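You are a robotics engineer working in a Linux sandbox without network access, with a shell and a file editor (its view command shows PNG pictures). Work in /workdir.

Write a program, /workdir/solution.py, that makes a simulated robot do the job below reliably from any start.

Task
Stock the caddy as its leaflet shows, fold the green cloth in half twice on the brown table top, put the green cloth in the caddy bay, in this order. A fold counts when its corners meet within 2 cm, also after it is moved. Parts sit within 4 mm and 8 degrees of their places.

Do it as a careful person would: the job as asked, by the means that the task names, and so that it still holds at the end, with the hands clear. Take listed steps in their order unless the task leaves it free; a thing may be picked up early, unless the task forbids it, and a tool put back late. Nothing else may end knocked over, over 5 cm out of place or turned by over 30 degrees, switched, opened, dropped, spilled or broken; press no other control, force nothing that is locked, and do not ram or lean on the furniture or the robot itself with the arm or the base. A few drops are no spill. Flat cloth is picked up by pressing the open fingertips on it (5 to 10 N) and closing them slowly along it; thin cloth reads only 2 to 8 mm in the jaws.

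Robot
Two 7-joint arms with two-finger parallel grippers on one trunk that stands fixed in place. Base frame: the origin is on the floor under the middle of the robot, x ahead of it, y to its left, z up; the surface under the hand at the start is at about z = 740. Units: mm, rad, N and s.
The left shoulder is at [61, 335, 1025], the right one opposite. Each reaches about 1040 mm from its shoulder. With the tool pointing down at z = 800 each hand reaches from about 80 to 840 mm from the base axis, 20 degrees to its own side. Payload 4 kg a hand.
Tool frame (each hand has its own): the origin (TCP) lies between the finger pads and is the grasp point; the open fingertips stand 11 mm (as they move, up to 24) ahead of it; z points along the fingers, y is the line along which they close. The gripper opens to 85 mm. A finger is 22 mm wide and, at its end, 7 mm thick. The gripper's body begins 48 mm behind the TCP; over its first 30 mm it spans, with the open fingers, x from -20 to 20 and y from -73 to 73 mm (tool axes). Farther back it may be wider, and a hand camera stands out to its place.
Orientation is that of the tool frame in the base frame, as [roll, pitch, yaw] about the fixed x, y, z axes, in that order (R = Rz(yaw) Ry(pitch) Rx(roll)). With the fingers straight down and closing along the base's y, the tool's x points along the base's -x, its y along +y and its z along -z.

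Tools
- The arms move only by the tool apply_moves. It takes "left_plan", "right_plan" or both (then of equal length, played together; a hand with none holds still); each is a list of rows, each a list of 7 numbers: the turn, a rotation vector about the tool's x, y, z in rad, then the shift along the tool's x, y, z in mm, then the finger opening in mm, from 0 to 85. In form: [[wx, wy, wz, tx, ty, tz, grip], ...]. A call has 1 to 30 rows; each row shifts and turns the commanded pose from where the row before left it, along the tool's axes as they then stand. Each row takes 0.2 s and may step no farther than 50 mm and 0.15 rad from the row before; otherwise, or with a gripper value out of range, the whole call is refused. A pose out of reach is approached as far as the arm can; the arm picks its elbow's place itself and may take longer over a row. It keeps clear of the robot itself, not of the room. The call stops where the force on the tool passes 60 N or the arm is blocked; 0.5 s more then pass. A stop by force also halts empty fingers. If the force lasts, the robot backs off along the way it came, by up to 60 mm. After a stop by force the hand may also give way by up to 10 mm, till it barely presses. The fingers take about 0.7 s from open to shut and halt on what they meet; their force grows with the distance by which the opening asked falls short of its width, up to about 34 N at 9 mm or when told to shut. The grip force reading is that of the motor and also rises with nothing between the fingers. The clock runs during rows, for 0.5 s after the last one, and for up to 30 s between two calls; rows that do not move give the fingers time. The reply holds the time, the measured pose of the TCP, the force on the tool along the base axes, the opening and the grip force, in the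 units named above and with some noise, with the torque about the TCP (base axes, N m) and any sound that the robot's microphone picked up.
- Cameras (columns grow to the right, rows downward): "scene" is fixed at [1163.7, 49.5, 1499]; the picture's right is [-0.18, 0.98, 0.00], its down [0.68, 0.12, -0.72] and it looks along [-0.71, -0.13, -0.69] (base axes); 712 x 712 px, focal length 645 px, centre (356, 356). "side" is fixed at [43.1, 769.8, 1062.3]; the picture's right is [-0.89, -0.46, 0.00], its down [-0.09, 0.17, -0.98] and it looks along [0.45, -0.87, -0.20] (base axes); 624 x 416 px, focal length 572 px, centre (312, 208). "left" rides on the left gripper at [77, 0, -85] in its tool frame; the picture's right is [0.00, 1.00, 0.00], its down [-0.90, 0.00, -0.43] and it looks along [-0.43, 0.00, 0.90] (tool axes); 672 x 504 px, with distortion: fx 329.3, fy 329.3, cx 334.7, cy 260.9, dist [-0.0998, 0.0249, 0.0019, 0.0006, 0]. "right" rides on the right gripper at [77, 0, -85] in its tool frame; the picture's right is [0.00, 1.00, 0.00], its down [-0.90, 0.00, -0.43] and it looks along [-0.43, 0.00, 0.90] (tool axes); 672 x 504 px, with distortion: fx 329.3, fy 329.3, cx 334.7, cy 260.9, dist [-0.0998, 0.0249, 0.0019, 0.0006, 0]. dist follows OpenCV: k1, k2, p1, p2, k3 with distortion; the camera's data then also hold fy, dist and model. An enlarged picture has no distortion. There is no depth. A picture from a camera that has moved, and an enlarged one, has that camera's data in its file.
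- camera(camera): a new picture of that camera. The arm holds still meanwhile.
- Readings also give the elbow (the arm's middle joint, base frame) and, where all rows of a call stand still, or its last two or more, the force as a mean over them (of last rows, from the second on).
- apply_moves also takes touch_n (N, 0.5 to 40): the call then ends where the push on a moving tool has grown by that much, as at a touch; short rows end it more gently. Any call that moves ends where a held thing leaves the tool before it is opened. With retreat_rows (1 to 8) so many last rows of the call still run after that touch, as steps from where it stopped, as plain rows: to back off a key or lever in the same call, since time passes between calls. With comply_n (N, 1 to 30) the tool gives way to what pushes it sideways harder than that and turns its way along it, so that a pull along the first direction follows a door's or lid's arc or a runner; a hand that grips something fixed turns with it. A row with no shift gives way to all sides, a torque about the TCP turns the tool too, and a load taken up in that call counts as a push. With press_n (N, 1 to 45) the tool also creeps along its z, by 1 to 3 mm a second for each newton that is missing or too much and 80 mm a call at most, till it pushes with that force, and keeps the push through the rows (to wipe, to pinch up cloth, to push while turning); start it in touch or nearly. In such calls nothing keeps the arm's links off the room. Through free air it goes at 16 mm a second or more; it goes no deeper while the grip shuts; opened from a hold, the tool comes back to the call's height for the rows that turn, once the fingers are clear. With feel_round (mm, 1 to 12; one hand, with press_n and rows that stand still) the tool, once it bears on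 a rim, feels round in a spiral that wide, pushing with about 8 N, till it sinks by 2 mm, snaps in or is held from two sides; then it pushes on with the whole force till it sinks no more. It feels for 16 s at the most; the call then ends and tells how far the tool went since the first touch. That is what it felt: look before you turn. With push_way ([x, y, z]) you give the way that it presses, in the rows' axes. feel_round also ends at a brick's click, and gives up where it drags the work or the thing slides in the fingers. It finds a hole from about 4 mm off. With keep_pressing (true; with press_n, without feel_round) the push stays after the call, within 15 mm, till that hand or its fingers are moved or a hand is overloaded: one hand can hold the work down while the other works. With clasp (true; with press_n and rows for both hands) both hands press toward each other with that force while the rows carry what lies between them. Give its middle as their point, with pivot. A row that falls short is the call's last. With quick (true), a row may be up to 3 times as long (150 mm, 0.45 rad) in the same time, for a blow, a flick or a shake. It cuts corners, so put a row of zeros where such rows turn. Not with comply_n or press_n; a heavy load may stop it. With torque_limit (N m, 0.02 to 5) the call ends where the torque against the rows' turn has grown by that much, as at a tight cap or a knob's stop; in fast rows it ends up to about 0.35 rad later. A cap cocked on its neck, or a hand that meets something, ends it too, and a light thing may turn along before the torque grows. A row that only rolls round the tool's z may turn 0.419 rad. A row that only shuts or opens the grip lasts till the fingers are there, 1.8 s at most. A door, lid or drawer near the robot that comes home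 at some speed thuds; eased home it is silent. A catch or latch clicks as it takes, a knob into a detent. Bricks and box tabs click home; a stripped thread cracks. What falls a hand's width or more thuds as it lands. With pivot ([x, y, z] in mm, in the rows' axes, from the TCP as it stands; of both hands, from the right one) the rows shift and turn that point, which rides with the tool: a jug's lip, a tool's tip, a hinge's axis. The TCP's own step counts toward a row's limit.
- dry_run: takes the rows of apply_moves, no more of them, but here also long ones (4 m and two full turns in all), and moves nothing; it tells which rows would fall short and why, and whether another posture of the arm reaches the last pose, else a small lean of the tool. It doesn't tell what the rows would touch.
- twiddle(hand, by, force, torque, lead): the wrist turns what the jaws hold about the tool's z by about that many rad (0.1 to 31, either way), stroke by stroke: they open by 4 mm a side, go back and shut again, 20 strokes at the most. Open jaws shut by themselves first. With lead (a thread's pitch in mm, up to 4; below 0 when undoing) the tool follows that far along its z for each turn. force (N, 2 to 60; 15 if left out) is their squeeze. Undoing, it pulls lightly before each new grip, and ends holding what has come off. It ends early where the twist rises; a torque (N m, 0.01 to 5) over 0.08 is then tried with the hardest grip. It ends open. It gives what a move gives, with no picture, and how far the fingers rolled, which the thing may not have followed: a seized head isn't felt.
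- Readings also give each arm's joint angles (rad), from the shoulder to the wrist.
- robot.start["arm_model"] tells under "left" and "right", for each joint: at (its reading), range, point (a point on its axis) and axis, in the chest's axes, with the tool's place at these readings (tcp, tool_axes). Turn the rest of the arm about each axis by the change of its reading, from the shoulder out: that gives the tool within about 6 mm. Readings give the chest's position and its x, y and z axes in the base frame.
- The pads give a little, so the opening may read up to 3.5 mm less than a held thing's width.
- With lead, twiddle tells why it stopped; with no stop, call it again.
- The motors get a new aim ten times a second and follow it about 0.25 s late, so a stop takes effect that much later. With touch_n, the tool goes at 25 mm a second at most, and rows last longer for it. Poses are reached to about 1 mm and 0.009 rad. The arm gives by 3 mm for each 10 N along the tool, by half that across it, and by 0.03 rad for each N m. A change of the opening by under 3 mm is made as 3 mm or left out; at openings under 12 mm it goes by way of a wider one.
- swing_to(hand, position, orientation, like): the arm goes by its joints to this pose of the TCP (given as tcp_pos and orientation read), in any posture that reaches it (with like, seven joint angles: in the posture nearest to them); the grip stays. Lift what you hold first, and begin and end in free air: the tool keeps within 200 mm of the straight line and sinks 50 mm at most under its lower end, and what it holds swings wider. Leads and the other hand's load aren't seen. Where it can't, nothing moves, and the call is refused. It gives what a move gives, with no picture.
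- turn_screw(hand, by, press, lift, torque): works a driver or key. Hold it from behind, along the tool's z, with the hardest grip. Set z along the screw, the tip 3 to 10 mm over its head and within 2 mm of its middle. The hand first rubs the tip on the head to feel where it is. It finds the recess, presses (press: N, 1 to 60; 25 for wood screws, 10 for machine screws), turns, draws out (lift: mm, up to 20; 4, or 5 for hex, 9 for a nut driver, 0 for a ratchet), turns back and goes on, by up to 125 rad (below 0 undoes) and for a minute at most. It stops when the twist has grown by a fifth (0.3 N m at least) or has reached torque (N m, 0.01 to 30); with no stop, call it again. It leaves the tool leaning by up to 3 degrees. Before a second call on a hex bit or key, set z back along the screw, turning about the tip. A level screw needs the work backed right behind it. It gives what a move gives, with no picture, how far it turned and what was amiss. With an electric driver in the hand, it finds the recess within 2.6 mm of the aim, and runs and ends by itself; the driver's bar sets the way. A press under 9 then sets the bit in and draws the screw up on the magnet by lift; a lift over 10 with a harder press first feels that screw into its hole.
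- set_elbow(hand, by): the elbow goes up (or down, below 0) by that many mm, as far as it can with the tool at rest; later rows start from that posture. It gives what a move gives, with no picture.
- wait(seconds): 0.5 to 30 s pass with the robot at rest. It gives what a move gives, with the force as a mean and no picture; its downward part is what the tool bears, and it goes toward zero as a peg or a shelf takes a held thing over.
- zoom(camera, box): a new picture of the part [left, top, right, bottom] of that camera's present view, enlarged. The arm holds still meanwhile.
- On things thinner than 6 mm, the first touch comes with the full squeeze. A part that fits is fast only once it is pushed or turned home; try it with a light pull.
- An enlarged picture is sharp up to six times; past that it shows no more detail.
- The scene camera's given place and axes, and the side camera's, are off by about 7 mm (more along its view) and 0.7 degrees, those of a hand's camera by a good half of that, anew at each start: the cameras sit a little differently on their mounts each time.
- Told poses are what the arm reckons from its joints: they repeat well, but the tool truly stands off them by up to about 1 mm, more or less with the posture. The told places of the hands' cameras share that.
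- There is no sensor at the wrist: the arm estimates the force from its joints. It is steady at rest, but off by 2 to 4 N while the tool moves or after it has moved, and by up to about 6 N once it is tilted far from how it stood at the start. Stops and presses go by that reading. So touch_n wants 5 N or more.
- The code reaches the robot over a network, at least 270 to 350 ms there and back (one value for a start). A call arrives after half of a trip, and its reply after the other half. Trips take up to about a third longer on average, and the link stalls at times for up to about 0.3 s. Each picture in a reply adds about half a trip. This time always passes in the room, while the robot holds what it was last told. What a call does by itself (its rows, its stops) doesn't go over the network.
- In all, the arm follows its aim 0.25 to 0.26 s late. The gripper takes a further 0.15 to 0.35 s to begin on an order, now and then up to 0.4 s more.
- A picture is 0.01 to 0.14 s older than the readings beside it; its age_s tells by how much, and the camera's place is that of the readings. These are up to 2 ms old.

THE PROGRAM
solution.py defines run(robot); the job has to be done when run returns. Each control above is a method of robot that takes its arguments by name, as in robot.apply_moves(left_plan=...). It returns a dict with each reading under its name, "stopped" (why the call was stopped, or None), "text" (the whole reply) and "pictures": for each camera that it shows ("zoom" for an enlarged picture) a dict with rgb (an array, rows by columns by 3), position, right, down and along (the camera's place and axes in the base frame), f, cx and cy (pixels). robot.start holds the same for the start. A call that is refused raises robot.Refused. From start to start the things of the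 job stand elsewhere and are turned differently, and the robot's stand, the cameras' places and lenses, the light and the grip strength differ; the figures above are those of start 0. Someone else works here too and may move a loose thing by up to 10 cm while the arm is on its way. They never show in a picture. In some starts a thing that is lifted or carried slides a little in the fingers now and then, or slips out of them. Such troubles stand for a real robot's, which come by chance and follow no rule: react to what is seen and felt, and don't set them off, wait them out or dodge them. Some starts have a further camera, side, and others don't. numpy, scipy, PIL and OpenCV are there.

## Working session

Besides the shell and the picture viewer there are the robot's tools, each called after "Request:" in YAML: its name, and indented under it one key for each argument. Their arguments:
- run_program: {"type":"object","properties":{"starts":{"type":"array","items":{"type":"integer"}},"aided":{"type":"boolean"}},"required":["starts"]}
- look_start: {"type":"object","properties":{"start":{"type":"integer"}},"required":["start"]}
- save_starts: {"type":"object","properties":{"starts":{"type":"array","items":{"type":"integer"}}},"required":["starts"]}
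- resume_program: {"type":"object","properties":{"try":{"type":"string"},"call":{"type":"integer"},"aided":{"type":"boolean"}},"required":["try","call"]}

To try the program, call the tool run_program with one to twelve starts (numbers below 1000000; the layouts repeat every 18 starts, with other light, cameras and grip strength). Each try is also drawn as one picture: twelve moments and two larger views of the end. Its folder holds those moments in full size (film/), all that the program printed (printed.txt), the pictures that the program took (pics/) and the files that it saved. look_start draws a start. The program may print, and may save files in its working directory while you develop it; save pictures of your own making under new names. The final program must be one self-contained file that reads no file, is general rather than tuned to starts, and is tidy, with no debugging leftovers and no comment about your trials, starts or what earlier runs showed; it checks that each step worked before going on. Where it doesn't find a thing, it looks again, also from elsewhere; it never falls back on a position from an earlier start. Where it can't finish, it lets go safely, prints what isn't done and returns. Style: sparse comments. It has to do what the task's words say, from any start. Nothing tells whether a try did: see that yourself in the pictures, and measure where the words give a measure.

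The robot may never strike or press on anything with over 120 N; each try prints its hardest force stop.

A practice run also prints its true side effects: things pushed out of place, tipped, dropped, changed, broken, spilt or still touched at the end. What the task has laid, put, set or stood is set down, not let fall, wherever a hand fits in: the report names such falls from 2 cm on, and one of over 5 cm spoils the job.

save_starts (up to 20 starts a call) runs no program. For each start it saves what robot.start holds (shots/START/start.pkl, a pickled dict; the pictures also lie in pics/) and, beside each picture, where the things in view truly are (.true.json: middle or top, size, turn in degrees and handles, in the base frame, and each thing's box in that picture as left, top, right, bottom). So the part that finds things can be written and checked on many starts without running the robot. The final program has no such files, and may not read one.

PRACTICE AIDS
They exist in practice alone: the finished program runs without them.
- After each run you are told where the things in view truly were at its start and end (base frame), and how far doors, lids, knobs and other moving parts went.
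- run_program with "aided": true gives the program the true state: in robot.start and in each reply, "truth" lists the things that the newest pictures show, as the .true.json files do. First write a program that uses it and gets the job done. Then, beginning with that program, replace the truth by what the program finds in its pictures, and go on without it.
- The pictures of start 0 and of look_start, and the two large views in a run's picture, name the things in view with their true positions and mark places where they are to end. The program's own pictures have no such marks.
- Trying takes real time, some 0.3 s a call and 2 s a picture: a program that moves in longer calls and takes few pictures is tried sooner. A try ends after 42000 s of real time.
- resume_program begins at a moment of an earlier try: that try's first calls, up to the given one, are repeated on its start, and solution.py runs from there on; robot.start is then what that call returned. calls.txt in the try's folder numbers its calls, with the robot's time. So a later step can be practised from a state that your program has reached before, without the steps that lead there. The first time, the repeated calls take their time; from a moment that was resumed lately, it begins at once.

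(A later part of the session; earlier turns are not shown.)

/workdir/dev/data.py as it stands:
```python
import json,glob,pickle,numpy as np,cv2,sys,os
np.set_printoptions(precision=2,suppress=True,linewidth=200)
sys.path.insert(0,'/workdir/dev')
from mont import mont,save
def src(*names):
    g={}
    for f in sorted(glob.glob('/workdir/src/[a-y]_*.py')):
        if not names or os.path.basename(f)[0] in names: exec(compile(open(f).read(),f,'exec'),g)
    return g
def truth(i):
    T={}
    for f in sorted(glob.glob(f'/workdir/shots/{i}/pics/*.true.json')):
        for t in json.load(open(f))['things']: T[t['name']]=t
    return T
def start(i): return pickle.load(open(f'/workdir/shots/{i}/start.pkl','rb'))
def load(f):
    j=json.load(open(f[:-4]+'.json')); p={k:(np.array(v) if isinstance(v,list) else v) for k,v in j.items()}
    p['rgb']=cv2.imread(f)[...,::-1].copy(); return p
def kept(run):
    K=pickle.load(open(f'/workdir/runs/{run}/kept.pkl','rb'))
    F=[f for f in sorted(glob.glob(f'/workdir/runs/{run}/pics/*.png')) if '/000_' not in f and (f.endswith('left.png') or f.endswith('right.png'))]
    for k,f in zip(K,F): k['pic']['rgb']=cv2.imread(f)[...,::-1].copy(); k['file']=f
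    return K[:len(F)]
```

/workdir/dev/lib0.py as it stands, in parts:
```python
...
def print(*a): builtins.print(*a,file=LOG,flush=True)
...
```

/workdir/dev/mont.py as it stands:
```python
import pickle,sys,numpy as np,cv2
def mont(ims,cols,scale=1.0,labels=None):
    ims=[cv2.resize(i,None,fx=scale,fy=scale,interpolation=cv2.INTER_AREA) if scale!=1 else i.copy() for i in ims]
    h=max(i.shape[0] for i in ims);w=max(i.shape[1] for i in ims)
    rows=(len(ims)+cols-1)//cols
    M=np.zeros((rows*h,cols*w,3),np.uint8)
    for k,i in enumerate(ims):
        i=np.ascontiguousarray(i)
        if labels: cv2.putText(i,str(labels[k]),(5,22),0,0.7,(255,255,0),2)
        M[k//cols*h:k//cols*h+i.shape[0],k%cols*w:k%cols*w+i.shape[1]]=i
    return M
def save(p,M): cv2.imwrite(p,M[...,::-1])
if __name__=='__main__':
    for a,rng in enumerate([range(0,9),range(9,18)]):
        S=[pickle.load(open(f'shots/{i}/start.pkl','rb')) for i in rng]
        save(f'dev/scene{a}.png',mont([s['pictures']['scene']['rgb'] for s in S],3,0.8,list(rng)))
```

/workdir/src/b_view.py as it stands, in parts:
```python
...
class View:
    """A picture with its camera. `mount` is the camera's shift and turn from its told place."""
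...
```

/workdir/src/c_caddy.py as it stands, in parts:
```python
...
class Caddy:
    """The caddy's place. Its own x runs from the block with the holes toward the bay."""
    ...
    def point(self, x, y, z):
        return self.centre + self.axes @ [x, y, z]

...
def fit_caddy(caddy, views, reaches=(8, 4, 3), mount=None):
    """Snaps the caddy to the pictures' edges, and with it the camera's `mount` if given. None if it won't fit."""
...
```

```bash
cd /workdir/dev; cat > t9.py <<'E'
from data import *
globals().update(src())
runs=['012_start%d'%s for s in (20,22,24,27,29,30,32)]
A0=np.array([[0,-.9025,-.4307],[1,0,0],[0,-.4307,.9025]])
for r in runs:
    K=kept(r); c=K[3]['truth']['blue caddy']; tp=np.r_[c['centre'][:2],np.radians(c['yaw']+90)]
    for w in (0,.5,1,-1):
        m=np.zeros(6); V=[]
        for j in (3,4,5,8):
            v=View(K[j]['pic'],m,K[j]['width']); v.told=v.told+w*(K[j]['pos']+K[j]['axes']@[76.6,0,-85]-v.told); v.axes=v.axes+w*(K[j]['axes']@A0-v.axes); V.append(v)
        k=fit_caddy(Caddy(*tp),V,(12,6,4,3),m)
        each=np.array([fit_caddy(k,[v],(3,2)).point(-128,0,0)[:2] for v in V])
        print(r[-2:],w,(k.pose-tp)*[1,1,57],m*[1,1,1,57,57,57],'spread',each.std(0))
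E
python3 t9.py
```

```text
20 0 [-0.62  0.28 -0.57] [  3.2    2.81 -11.06  -0.14  -0.15  -0.2 ] spread [0.1  0.08]
20 0.5 [-0.75  0.43 -0.58] [  3.22   2.16 -10.64  -0.21  -0.14  -0.25] spread [0.06 0.06]
20 1 [-0.78  0.58 -0.53] [  3.53   1.53 -10.23  -0.27  -0.14  -0.36] spread [0.08 0.13]
20 -1 [-0.44  0.06 -0.63] [  2.88   4.08 -11.9   -0.    -0.15  -0.05] spread [0.26 0.31]
22 0 [-1.63  0.52  0.1 ] [-0.57  1.08  6.36  0.04 -0.3  -0.11] spread [0.12 0.14]
22 0.5 [-0.96  0.28  0.21] [-0.89  0.44  6.16 -0.02 -0.21 -0.19] spread [0.04 0.06]
22 1 [-0.35  0.01  0.29] [-1.13 -0.16  5.94 -0.07 -0.14 -0.26] spread [0.06 0.07]
22 -1 [-2.76  1.09 -0.  ] [ 0.01  2.19  6.72  0.14 -0.44 -0.02] spread [0.22 0.43]
24 0 [1.87 0.58 0.82] [-2.45 -7.57  0.13 -0.01  0.01 -0.89] spread [0.12 0.06]
24 0.5 [1.75 0.15 0.86] [-2.26 -7.81  0.25 -0.   -0.05 -0.83] spread [0.05 0.14]
24 1 [ 1.72 -0.26  0.95] [-2.05 -8.21  0.25 -0.02 -0.1  -0.82] spread [0.09 0.12]
24 -1 [2.13 1.46 0.74] [-2.98 -7.05 -0.15 -0.02  0.14 -0.98] spread [0.16 0.08]
27 0 [-0.74 -0.63  0.07] [ 2.71  3.7  -4.27  0.01  0.18 -0.01] spread [0.06 0.04]
27 0.5 [-0.39 -0.35  0.02] [ 2.05  3.62 -4.14  0.04  0.26  0.04] spread [0.02 0.12]
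27 1 [-0.22 -0.06 -0.12] [ 1.46  3.89 -3.91  0.12  0.29  0.18] spread [0.1  0.18]
27 -1 [-1.29 -1.18  0.23] [ 3.81  3.62 -4.53 -0.08  0.07 -0.14] spread [0.21 0.3 ]
29 0 [-0.68 -0.71  0.38] [-0.26  3.08 -4.74  0.1   0.   -0.21] spread [0.09 0.08]
29 0.5 [-0.29 -0.34  0.28] [-0.83  2.79 -4.79  0.07  0.01 -0.06] spread [0.04 0.04]
29 1 [0.18 0.02 0.24] [-1.28  2.39 -4.79  0.04  0.03  0.01] spread [0.09 0.06]
29 -1 [-1.21 -1.43  0.7 ] [ 0.85  3.45 -4.83  0.11  0.01 -0.63] spread [0.11 0.16]
30 0 [0.72 0.76 0.29] [-2.88 -0.98  6.6  -0.05  0.18 -0.27] spread [0.1  0.14]
30 0.5 [0.71 1.33 0.42] [-2.37 -1.37  6.44 -0.05  0.14 -0.43] spread [0.14 0.12]
30 1 [0.67 1.93 0.49] [-1.93 -1.7   6.48 -0.05  0.09 -0.53] spread [0.37 0.25]
30 -1 [ 0.45 -0.92  0.05] [-2.74 -0.54  6.67 -0.17  0.15 -0.04] spread [0.3  0.78]
32 0 [1.09 0.09 0.14] [ 0.29 -0.41  0.61  0.44  0.06 -0.67] spread [0.08 0.06]
32 0.5 [ 0.48 -0.38  0.06] [ 0.75 -0.13  0.66  0.49  0.02 -0.68] spread [0.17 0.24]
32 1 [-0.03 -0.78  0.1 ] [ 1.26 -0.05  0.58  0.5   0.01 -0.78] spread [0.45 0.47]
32 -1 [1.91 0.32 0.11] [ 0.02 -0.95  0.34  0.31  0.09 -0.6 ] spread [0.39 0.73]
```

```bash
cd /workdir; ls -la . src dev runs 2>/dev/null | head -150; cat src/a_head.py src/b_view.py
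```

```text
.:
total 80
drwxr-xr-x  9 agent agent  4096 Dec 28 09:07 .
drwxr-xr-x 22 root  root   4096 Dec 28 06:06 ..
drwxr-xr-x  2 agent agent  4096 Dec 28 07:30 __pycache__
drwxr-xr-x  2 agent agent  4096 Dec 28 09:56 dev
drwxr-xr-x  2 agent agent  4096 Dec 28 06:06 pics
drwxr-xr-x 59 agent agent  4096 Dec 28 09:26 runs
drwxr-xr-x 38 agent agent  4096 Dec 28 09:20 shots
-rw-r--r--  1 agent agent 40419 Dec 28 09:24 solution.py
drwxr-xr-x  2 agent agent  4096 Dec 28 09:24 src
drwxr-xr-x  3 agent agent  4096 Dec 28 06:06 start0

dev:
total 20988
drwxr-xr-x 2 agent agent    4096 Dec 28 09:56 .
drwxr-xr-x 9 agent agent    4096 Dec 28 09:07 ..
-rw-r--r-- 1 agent agent 1898496 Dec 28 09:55 a.png
-rw-r--r-- 1 agent agent 2612477 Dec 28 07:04 b.png
-rwxr-xr-x 1 agent agent     218 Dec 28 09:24 build.sh
-rw-r--r-- 1 agent agent    1120 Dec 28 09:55 data.py
-rw-r--r-- 1 agent agent    1305 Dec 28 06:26 e1.py
-rw-r--r-- 1 agent agent    2685 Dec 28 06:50 e2.py
-rw-r--r-- 1 agent agent     697 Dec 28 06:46 e3.py
-rw-r--r-- 1 agent agent    4240 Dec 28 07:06 e4.py
-rw-r--r-- 1 agent agent    5495 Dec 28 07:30 e5.py
-rw-r--r-- 1 agent agent    4622 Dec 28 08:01 e6.py
-rw-r--r-- 1 agent agent    2483 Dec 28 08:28 e7.py
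-rw-r--r-- 1 agent agent     588 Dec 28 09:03 geo.py
-rw-r--r-- 1 agent agent     868 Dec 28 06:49 kin.py
-rw-r--r-- 1 agent agent 3718696 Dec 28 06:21 left.png
-rw-r--r-- 1 agent agent    1110 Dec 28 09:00 lg.py
-rw-r--r-- 1 agent agent    6944 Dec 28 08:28 lib0.py
-rw-r--r-- 1 agent agent    4241 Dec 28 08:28 libx.py
-rw-r--r-- 1 agent agent     852 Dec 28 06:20 mont.py
-rw-r--r-- 1 agent agent     631 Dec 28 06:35 pm.py
-rw-r--r-- 1 agent agent     907 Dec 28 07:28 pm2.py
-rw-r--r-- 1 agent agent 3883019 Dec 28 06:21 right.png
-rw-r--r-- 1 agent agent 4617082 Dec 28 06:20 scene0.png
-rw-r--r-- 1 agent agent 4597969 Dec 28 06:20 scene1.png
-rw-r--r-- 1 agent agent    2314 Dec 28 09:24 shim.py
-rw-r--r-- 1 agent agent    2754 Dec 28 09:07 t1.py
-rw-r--r-- 1 agent agent     746 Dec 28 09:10 t2.py
-rw-r--r-- 1 agent agent    1370 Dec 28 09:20 t3.py
-rw-r--r-- 1 agent agent    1223 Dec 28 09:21 t4.py
-rw-r--r-- 1 agent agent    2898 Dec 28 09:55 t5.py
-rw-r--r-- 1 agent agent     219 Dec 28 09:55 t6.py
-rw-r--r-- 1 agent agent    2595 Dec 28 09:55 t7.py
-rw-r--r-- 1 agent agent     642 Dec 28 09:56 t8.py
-rw-r--r-- 1 agent agent     727 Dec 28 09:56 t9.py
-rw-r--r-- 1 agent agent     951 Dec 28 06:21 tab.py
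-rw-r--r-- 1 agent agent    6060 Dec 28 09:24 x1.py

runs:
total 236
drwxr-xr-x 59 agent agent 4096 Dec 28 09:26 .
drwxr-xr-x  9 agent agent 4096 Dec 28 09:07 ..
drwxr-xr-x  4 agent agent 4096 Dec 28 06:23 002_start16
drwxr-xr-x  4 agent agent 4096 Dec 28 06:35 003_start6
drwxr-xr-x  4 agent agent 4096 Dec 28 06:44 004_start10
drwxr-xr-x  4 agent agent 4096 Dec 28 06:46 004_start12
drwxr-xr-x  4 agent agent 4096 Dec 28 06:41 004_start6
drwxr-xr-x  4 agent agent 4096 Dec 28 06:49 005_start6
drwxr-xr-x  4 agent agent 4096 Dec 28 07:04 006_start10
drwxr-xr-x  4 agent agent 4096 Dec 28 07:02 006_start12
drwxr-xr-x  4 agent agent 4096 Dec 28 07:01 006_start6
drwxr-xr-x  4 agent agent 4096 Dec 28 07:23 007_start0
drwxr-xr-x  4 agent agent 4096 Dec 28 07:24 007_start10
drwxr-xr-x  4 agent agent 4096 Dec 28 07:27 007_start12
drwxr-xr-x  4 agent agent 4096 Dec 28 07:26 007_start6
drwxr-xr-x  4 agent agent 4096 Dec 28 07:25 007_start7
drwxr-xr-x  4 agent agent 4096 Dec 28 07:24 007_start8
drwxr-xr-x  4 agent agent 4096 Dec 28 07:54 008_start0
drwxr-xr-x  4 agent agent 4096 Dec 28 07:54 008_start10
drwxr-xr-x  4 agent agent 4096 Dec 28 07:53 008_start12
drwxr-xr-x  4 agent agent 4096 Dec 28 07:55 008_start6
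drwxr-xr-x  4 agent agent 4096 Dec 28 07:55 008_start7
drwxr-xr-x  4 agent agent 4096 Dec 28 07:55 008_start8
drwxr-xr-x  4 agent agent 4096 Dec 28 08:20 009_start0
drwxr-xr-x  4 agent agent 4096 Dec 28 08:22 009_start10
drwxr-xr-x  4 agent agent 4096 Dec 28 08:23 009_start11
drwxr-xr-x  4 agent agent 4096 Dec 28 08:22 009_start12
drwxr-xr-x  4 agent agent 4096 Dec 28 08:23 009_start13
drwxr-xr-x  4 agent agent 4096 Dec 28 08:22 009_start16
drwxr-xr-x  4 agent agent 4096 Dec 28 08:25 009_start17
drwxr-xr-x  4 agent agent 4096 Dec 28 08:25 009_start2
drwxr-xr-x  4 agent agent 4096 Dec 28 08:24 009_start3
drwxr-xr-x  4 agent agent 4096 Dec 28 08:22 009_start4
drwxr-xr-x  4 agent agent 4096 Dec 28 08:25 009_start6
drwxr-xr-x  4 agent agent 4096 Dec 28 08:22 009_start8
drwxr-xr-x  4 agent agent 4096 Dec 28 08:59 010_start0
drwxr-xr-x  4 agent agent 4096 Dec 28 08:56 010_start10
drwxr-xr-x  4 agent agent 4096 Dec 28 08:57 010_start11
drwxr-xr-x  4 agent agent 4096 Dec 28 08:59 010_start12
drwxr-xr-x  4 agent agent 4096 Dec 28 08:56 010_start13
drwxr-xr-x  4 agent agent 4096 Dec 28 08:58 010_start17
drwxr-xr-x  4 agent agent 4096 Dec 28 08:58 010_start2
drwxr-xr-x  4 agent agent 4096 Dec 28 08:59 010_start3
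drwxr-xr-x  4 agent agent 4096 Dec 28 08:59 010_start4
drwxr-xr-x  4 agent agent 4096 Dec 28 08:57 010_start6
drwxr-xr-x  4 agent agent 4096 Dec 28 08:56 010_start8
drwxr-xr-x  4 agent agent 4096 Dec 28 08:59 010_start9
drwxr-xr-x  4 agent agent 4096 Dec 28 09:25 012_start18
drwxr-xr-x  4 agent agent 4096 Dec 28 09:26 012_start19
drwxr-xr-x  4 agent agent 4096 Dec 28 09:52 012_start20
drwxr-xr-x  4 agent agent 4096 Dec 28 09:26 012_start21
drwxr-xr-x  4 agent agent 4096 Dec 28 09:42 012_start22
drwxr-xr-x  4 agent agent 4096 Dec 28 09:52 012_start24
drwxr-xr-x  4 agent agent 4096 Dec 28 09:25 012_start26
drwxr-xr-x  4 agent agent 4096 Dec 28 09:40 012_start27
drwxr-xr-x  4 agent agent 4096 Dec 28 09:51 012_start29
drwxr-xr-x  4 agent agent 4096 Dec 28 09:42 012_start30
drwxr-xr-x  4 agent agent 4096 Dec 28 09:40 012_start32
drwxr-xr-x  4 agent agent 4096 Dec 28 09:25 012_start34

src:
total 52
drwxr-xr-x 2 agent agent 4096 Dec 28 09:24 .
drwxr-xr-x 9 agent agent 4096 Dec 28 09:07 ..
-rw-r--r-- 1 agent agent 1092 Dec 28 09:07 a_head.py
-rw-r--r-- 1 agent agent 5643 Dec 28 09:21 b_view.py
-rw-r--r-- 1 agent agent 4474 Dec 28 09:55 c_caddy.py
-rw-r--r-- 1 agent agent 4028 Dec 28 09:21 d_parts.py
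-rw-r--r-- 1 agent agent 7755 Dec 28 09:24 e_arm.py
-rw-r--r-- 1 agent agent 9117 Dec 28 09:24 f_stock.py
"""Stocks the caddy, folds the green cloth twice and lays it in the caddy's bay."""
import cv2
import numpy as np
from scipy.optimize import least_squares
from scipy.spatial.transform import Rotation

X, Y, Z = np.eye(3)
TABLE = 740.0
HANDS = ('left', 'right')


class Failed(Exception):
    pass


def at(p, z):
    return np.array([p[0], p[1], z], float)


def unit(v):
    return v / np.linalg.norm(v)


def dist(p, q):
    return float(np.hypot(p[0] - q[0], p[1] - q[1]))


def heading(angle):
    return np.array([np.cos(angle), np.sin(angle), 0.0])


def angle_of(v):
    return float(np.arctan2(v[1], v[0]))


def wrap(angle, period=2 * np.pi):
    return (angle + period / 2) % period - period / 2


def rotation(vector):
    return cv2.Rodrigues(np.array(vector, float))[0]


def ring(n):
    a = np.arange(n) * 2 * np.pi / n
    return np.c_[np.cos(a), np.sin(a), 0 * a]


def tip_reach(grip):
    """How far the fingertips stand ahead of the TCP at this opening."""
    return float(np.interp(grip, [0, 15, 30, 40, 50, 55, 71, 85], [24, 23.9, 23.3, 22.1, 20.6, 19.8, 15.8, 11]))


# ---------------------------------------------------------------- pictures

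# Colours, told by log(red / green) and log(blue / green).
TONES = {
    'red': lambda a, b: (a + b > 0.24) & (a > 0.4),
    'yellow': lambda a, b: (a + b < -0.33) & (a > -0.08) & (b < -0.46),
    'grey': lambda a, b: (b - a > -0.3) & (b - a < 0.2) & (b > -0.2) & (a > -0.13),
    'blue': lambda a, b: (b - a > 0.27) & (b > 0.08),
    'green': lambda a, b: (a < -0.04) & (a + b < -0.17),
    'brown': lambda a, b: (a > 0.1) & (a < 0.48) & (b - a < -0.27) & (abs(a + b + 0.02) < 0.2),
}
CONTRASTS = {'red': (1, -1.75, 0.75), 'yellow': (-0.6, 1.5, -1), 'grey': (-1, 0, 1), 'blue': (-1, 0, 1),
             'green': (-1, 1, 0)}
MOUNT_SPREAD = np.array([3, 3, 7, 0.005, 0.005, 0.005])


class View:
    """A picture with its camera. `mount` is the camera's shift and turn from its told place."""

    def __init__(self, picture, mount=None, grip=None):
        self.rgb = picture['rgb'].astype(np.float32)
        self.told = np.array(picture['position'], float)
        self.axes = np.array([picture['right'], picture['down'], picture['along']], float).T
        self.focal = np.array([picture['f'], picture.get('fy', picture['f'])], float)
        self.centre = np.array([picture['cx'], picture['cy']], float)
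        self.lens = np.array(picture.get('dist', np.zeros(5)), float)
        self.mount = np.zeros(6) if mount is None else mount
        self.grip = grip
        self.tones = {}

    def pose(self, mount=None):
        mount = self.mount if mount is None else mount
        return self.told + self.axes @ mount[:3], self.axes @ rotation(mount[3:])

    @property
    def eye(self):
        return self.pose()[0]

    def local(self, points):
        eye, axes = self.pose()
        return (np.asarray(points, float) - eye) @ axes

    def project(self, points):
        d = self.local(points)
        depth = np.maximum(d[..., 2], 1.0)
        x, y = d[..., 0] / depth, d[..., 1] / depth
        k1, k2, p1, p2, k3 = self.lens
        r = np.minimum(x * x + y * y, 3.0)
        x, y = x * k + 2 * p1 * x * y + p2 * (r + 2 * x * x), y * k + p1 * (r + 2 * y * y) + 2 * p2 * x * y
        return np.stack([x, y], -1) * self.focal + self.centre

    def ray(self, pixel):
        """The point one unit ahead of the camera, in its frame, that this pixel shows."""
        matrix = np.array([[self.focal[0], 0, self.centre[0]], [0, self.focal[1], self.centre[1]], [0, 0, 1]])
        return np.append(cv2.undistortPoints(np.array([[pixel]], float), matrix, self.lens), 1.0)

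    def sample(self, points, image=None):
        """The picture's values at a two-dimensional array of points."""
        uv = np.clip(self.project(points) - 0.5, -9, 9999).astype(np.float32)
        return cv2.remap(self.rgb if image is None else image, uv, None, cv2.INTER_LINEAR,
                         borderMode=cv2.BORDER_REPLICATE)

    def shows(self, points):
        """Which points lie in the picture and not behind the hand's own fingers."""
        uv = self.project(points)
        seen = np.all((uv > 2) & (uv < np.array(self.rgb.shape[1::-1]) - 2), -1)
        if self.grip is not None:
            d = self.local(points)
            inward = np.maximum(0.902 * d[..., 1] + 0.431 * d[..., 2], 1e-6)
            for gap in (64, 90):
                y = np.abs(d[..., 0]) * gap / inward
                z = (0.902 * d[..., 2] - 0.431 * d[..., 1]) * gap / inward - 85
                outer = self.grip / 2 + np.interp(z, [-45, -10, 10], [48, 30, 19])
                seen &= ~((z < tip_reach(self.grip) + 4) & (y > self.grip / 2 - 5) & (y < outer) | (z < -38))
        return seen

    def lift(self, local, z, mount=None):
        """Where the rays through points in the camera's frame meet the height z."""
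        eye, axes = self.pose(mount)
        rays = local @ axes.T
        return eye + rays * ((z - eye[2]) / rays[..., 2])[..., None]

    def tone(self, name):
        """Mask of the pixels that have the named colour."""
        if name not in self.tones:
            r, g, b = np.log(cv2.GaussianBlur(self.rgb, (0, 0), 0.8) + 4).transpose(2, 0, 1)
            self.tones[name] = TONES[name](r - g, b - g).astype(np.float32)
        return self.tones[name]

    def contrast(self, name):
        """A grey picture in which the named colour is bright against what surrounds it."""
        return self.rgb @ np.array(CONTRASTS[name], np.float32)

    def edges(self, points, normals, image, reach, least):
        """Finds along each normal where `image` falls most steeply; gives the hits and which are sound."""
        steps = np.linspace(-reach, reach, 41)
        line = points[:, None] + steps[:, None] * normals[:, None]
        values = cv2.GaussianBlur(self.sample(line, image), (9, 1), 1.6)
        fall = values[:, :-2] - values[:, 2:]
        best = np.clip(np.argmax(fall, 1), 1, 37)
        rows = np.arange(len(points))
        before, peak, after = (fall[rows, best + k] for k in (-1, 0, 1))
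        nudge = np.clip((after - before) / (2 * np.maximum(2 * peak - before - after, 1e-6)), -1, 1)
        hits = points + ((best + nudge - 19) * reach / 20)[:, None] * normals
        drop = values[rows, np.maximum(best - 7, 0)] - values[rows, np.minimum(best + 9, 40)]
        return hits, (drop > least) & (best > 1) & (best < 37) & self.shows(hits)


def grid(low, high, pitch, z):
    """Points of a level grid, indexed [x, y]."""
    x, y = np.meshgrid(np.arange(low[0], high[0], pitch), np.arange(low[1], high[1], pitch), indexing='ij')
    return np.stack([x, y, np.full(x.shape, float(z))], -1)
```

```bash
cd /workdir; cat src/c_caddy.py src/d_parts.py
```

```text
# ---------------------------------------------------------------- the caddy

class Caddy:
    """The caddy's place. Its own x runs from the block with the holes toward the bay."""
    HALF = (162.5, 100.0)
    BAY = (-86.8, 157.0, 94.4)
    FLOOR, BLOCK, RIM = 746.0, 762.0, 770.0
    HOLES = ((-127.6, 60.1, 24.4), (-127.6, -62.0, 15.5))
    PEG = (-127.6, -5.5)

    def __init__(self, x, y, turn):
        self.pose = np.array([x, y, turn], float)
        self.centre = np.array([x, y, 0.0])
        self.axes = rotation([0, 0, turn])

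    def point(self, x, y, z):
        return self.centre + self.axes @ [x, y, z]

    def own(self, points):
        return (np.asarray(points) - self.centre) @ self.axes

    @property
    def bay(self):
        return self.point((self.BAY[0] + self.BAY[1]) / 2, 0, self.FLOOR)

    def outline(self, view):
        """Points on the border of the blue paint as the camera sees it, with their outward normals."""
        (length, width), (near, far, inner) = self.HALF, self.BAY
        sides = [((-length, -85), (-length, 85), (-1, 0), self.BLOCK), ((length, -85), (length, 85), (1, 0), self.RIM),
                 ((near, -70), (near, 70), (1, 0), self.RIM), ((far, -70), (far, 70), (-1, 0), self.RIM)]
        for s in (1, -1):
            sides += [((-75, s * width), (150, s * width), (0, s), self.RIM),
                      ((-155, s * width), (-105, s * width), (0, s), self.BLOCK),
                      ((-65, s * inner), (135, s * inner), (0, -s), self.RIM)]
        rows = [[*p, *n, top, self.FLOOR] for a, b, n, top in sides for p in np.linspace(a, b, 12)]
        rows += [[x + r * n[0], y + r * n[1], -n[0], -n[1], self.BLOCK, self.BLOCK]
                 for x, y, r in self.HOLES for n in ring(32)]
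        rows = np.array(rows)
        points, normals = rows[:, :2] @ self.axes.T[:2] + self.centre, rows[:, 2:4] @ self.axes.T[:2]
        facing = ((view.told - points) * normals).sum(1) > 0
        points[:, 2] = np.where(facing, rows[:, 5], rows[:, 4])
        return points + normals * view.local(points)[:, 2:] * 0.2 / view.focal[0], normals


def spot_caddy(views):
    """Matches the caddy's plan against the blue in the pictures."""
    cells = grid((200, -750), (1050, 600), 4, 764)
    blue = sum(v.sample(cells, v.tone('blue')) * v.shows(cells) for v in views).astype(np.float32)
    patch = grid((-216, -216), (217, 217), 4, 0)
    best = (0, None)
    for turn in np.arange(0, 2 * np.pi, 0.06):
        x, y = np.moveaxis(Caddy(0, 0, turn).own(patch)[..., :2], -1, 0)
        outside = np.maximum(abs(x) - Caddy.HALF[0], abs(y) - Caddy.HALF[1])
        paint = (outside < 4) & ((outside > -11) | (x < Caddy.BAY[0]))
        kernel = paint - 0.6 * (~paint & (outside < 22))
        score = cv2.filter2D(blue, -1, (kernel / paint.sum()).astype(np.float32), borderType=cv2.BORDER_CONSTANT)
        k = np.unravel_index(np.argmax(score), score.shape)
        if score[k] > best[0]:
            best = (score[k], Caddy(*cells[k][:2], turn))
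    return best[1] if best[0] > 0.3 else None


def fit_caddy(caddy, views, reaches=(8, 4, 3), mount=None):
    """Snaps the caddy to the pictures' edges, and with it the camera's `mount` if given. None if it won't fit."""
    free = 3 if mount is None else 9
    images = [v.contrast('blue') for v in views]
    for reach in reaches:
        found, expected = [], 0
        for view, image in zip(views, images):
            points, normals = caddy.outline(view)
            hits, sound = view.edges(points, normals, image, reach, 18)
            expected += view.shows(points).sum()
            found.append((view, view.local(hits[sound]), caddy.own(points[sound]), normals[sound] @ caddy.axes))
        if sum(len(f[1]) for f in found) < 30:
            return None

        def misses(x):
            trial, shift = Caddy(*x[:3]), None if mount is None else x[3:]
            return np.concatenate([((trial.own(v.lift(rays, p[:, 2], shift)) - p) * n).sum(1)
                                   for v, rays, p, n in found] + [x[3:] / MOUNT_SPREAD[:free - 3]] * 4)

        start = caddy.pose if mount is None else np.r_[caddy.pose, mount]
        fit = least_squares(misses, start, loss='cauchy', f_scale=reach / 6,
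                            x_scale=np.r_[3, 3, 0.02, MOUNT_SPREAD][:free])
        caddy = Caddy(*fit.x[:3])
        if mount is not None:
            mount[:] = fit.x[3:]
    return caddy if (abs(fit.fun) < 1.2).sum() > 0.45 * expected else None


# ---------------------------------------------------------------- the parts

class Part:
    """A round part. Its mark is the cylinder (colour, radius, from and to what height) by which it is seen."""

    def __init__(self, name, radius, height, mark, hold, seat):
        self.name, self.radius, self.height = name, radius, height
        self.tone, self.mark = mark[0], mark[1:]
        self.hold, self.seat = hold, seat
        self.foot, self.axis = None, Z

    def rims(self, foot, axis, mark=None):
        radius, low, high = mark or self.mark
        a = unit(np.cross(axis, X if abs(axis[0]) < 0.7 else Y))
        rim = radius * ring(48) @ np.array([a, np.cross(axis, a), axis])
        return np.r_[foot + low * axis + rim, foot + high * axis + rim]


def leaflet_parts():
    """The parts in the order of the leaflet's steps, each with its seat in the caddy."""
    return [Part('filler tub', 24.5, 42, ('red', 24.5, 33, 42), 25, (*Caddy.HOLES[0][:2], Caddy.FLOOR)),
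            Part('roller sleeve', 17, 76, ('yellow', 17, 0, 76), 44, (*Caddy.PEG, Caddy.BLOCK)),
            Part('stain bottle', 14.5, 66, ('grey', 10, 53, 66), 24, (*Caddy.HOLES[1][:2], Caddy.FLOOR))]


def fit_part(view, part, placing, spread, reaches=(5, 2.5, 1.5)):
    """Fits the mark's silhouette; placing(x) gives (foot, axis). Gives them and the share of the edge that agrees."""
    image, ways = view.contrast(part.tone), ring(60)
    axes = view.pose()[1]
    x = np.zeros(len(spread))

    def extremes(x):
        rims = part.rims(*placing(x))
        d = view.local(rims)
        out = d / d[:, 2:] @ ways.T
        return rims[out.argmax(0)], out.max(0), d[:, 2].mean()

    for reach in reaches:
        points, _, depth = extremes(x)
        hits, sound = view.edges(points, ways @ axes.T, image, reach, 7)
        if sound.sum() < 12:
            return (*placing(x), 0.0)
        d = view.local(hits)
        seen = (d / d[:, 2:] * ways).sum(1)
        fit = least_squares(lambda x: np.r_[((extremes(x)[1] - seen) * depth)[sound], x / spread], x,
                            loss='cauchy', f_scale=reach / 5, x_scale=spread)
        x = fit.x
    agree = (abs(fit.fun[:sound.sum()]) < 0.5 + depth / 500).sum() / max(view.shows(points).sum(), 24)
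    return (*placing(x), agree)


def overlap(view, part, foot, axis, blob):
    """Intersection over union of a blob's hull and the mark's silhouette."""
    shape = cv2.convexHull(view.project(part.rims(foot, axis)).astype(np.float32))
    common = cv2.intersectConvexConvex(shape, blob)[0]
    return common / max(cv2.contourArea(shape) + cv2.contourArea(blob) - common, 1)


def spot_part(view, part):
    """Places on the table where the picture shows the part standing or lying: (score, foot, axis), best first."""
    mask = cv2.morphologyEx(view.tone(part.tone).astype(np.uint8), cv2.MORPH_OPEN, np.ones((3, 3)))
    middle = (part.mark[1] + part.mark[2]) / 2
    found = []
    for contour in cv2.findContours(mask, cv2.RETR_EXTERNAL, cv2.CHAIN_APPROX_SIMPLE)[0]:
        blob = cv2.convexHull(contour).astype(np.float32) + 0.5
        m = cv2.moments(blob)
        if m['m00'] < 50 or cv2.contourArea(contour) < 0.55 * m['m00']:
            continue
        ray = view.ray([m['m10'] / m['m00'], m['m01'] / m['m00']])
        poses = [(Z, TABLE + middle)] + [(axis, TABLE + part.radius) for axis in ring(24)]
        for axis, z in poses:
            centre = view.lift(ray, z)
            if not (250 < centre[0] < 1000 and abs(centre[1]) < 700 and view.shows(centre)):
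                break
            foot = centre - middle * axis
            match = overlap(view, part, foot, axis, blob)
            if match > 0.55:
                around = at(foot + axis * part.height / 2, TABLE) + ring(24) * (part.radius + (12 if axis[2] else 35))
                table = view.sample(around[None], view.tone('brown')).mean()
                found.append((match * min(1, 0.3 + table * 1.4) - (0 if axis[2] else 0.1), foot, axis))
    return sorted(found, key=lambda f: -f[0])
```

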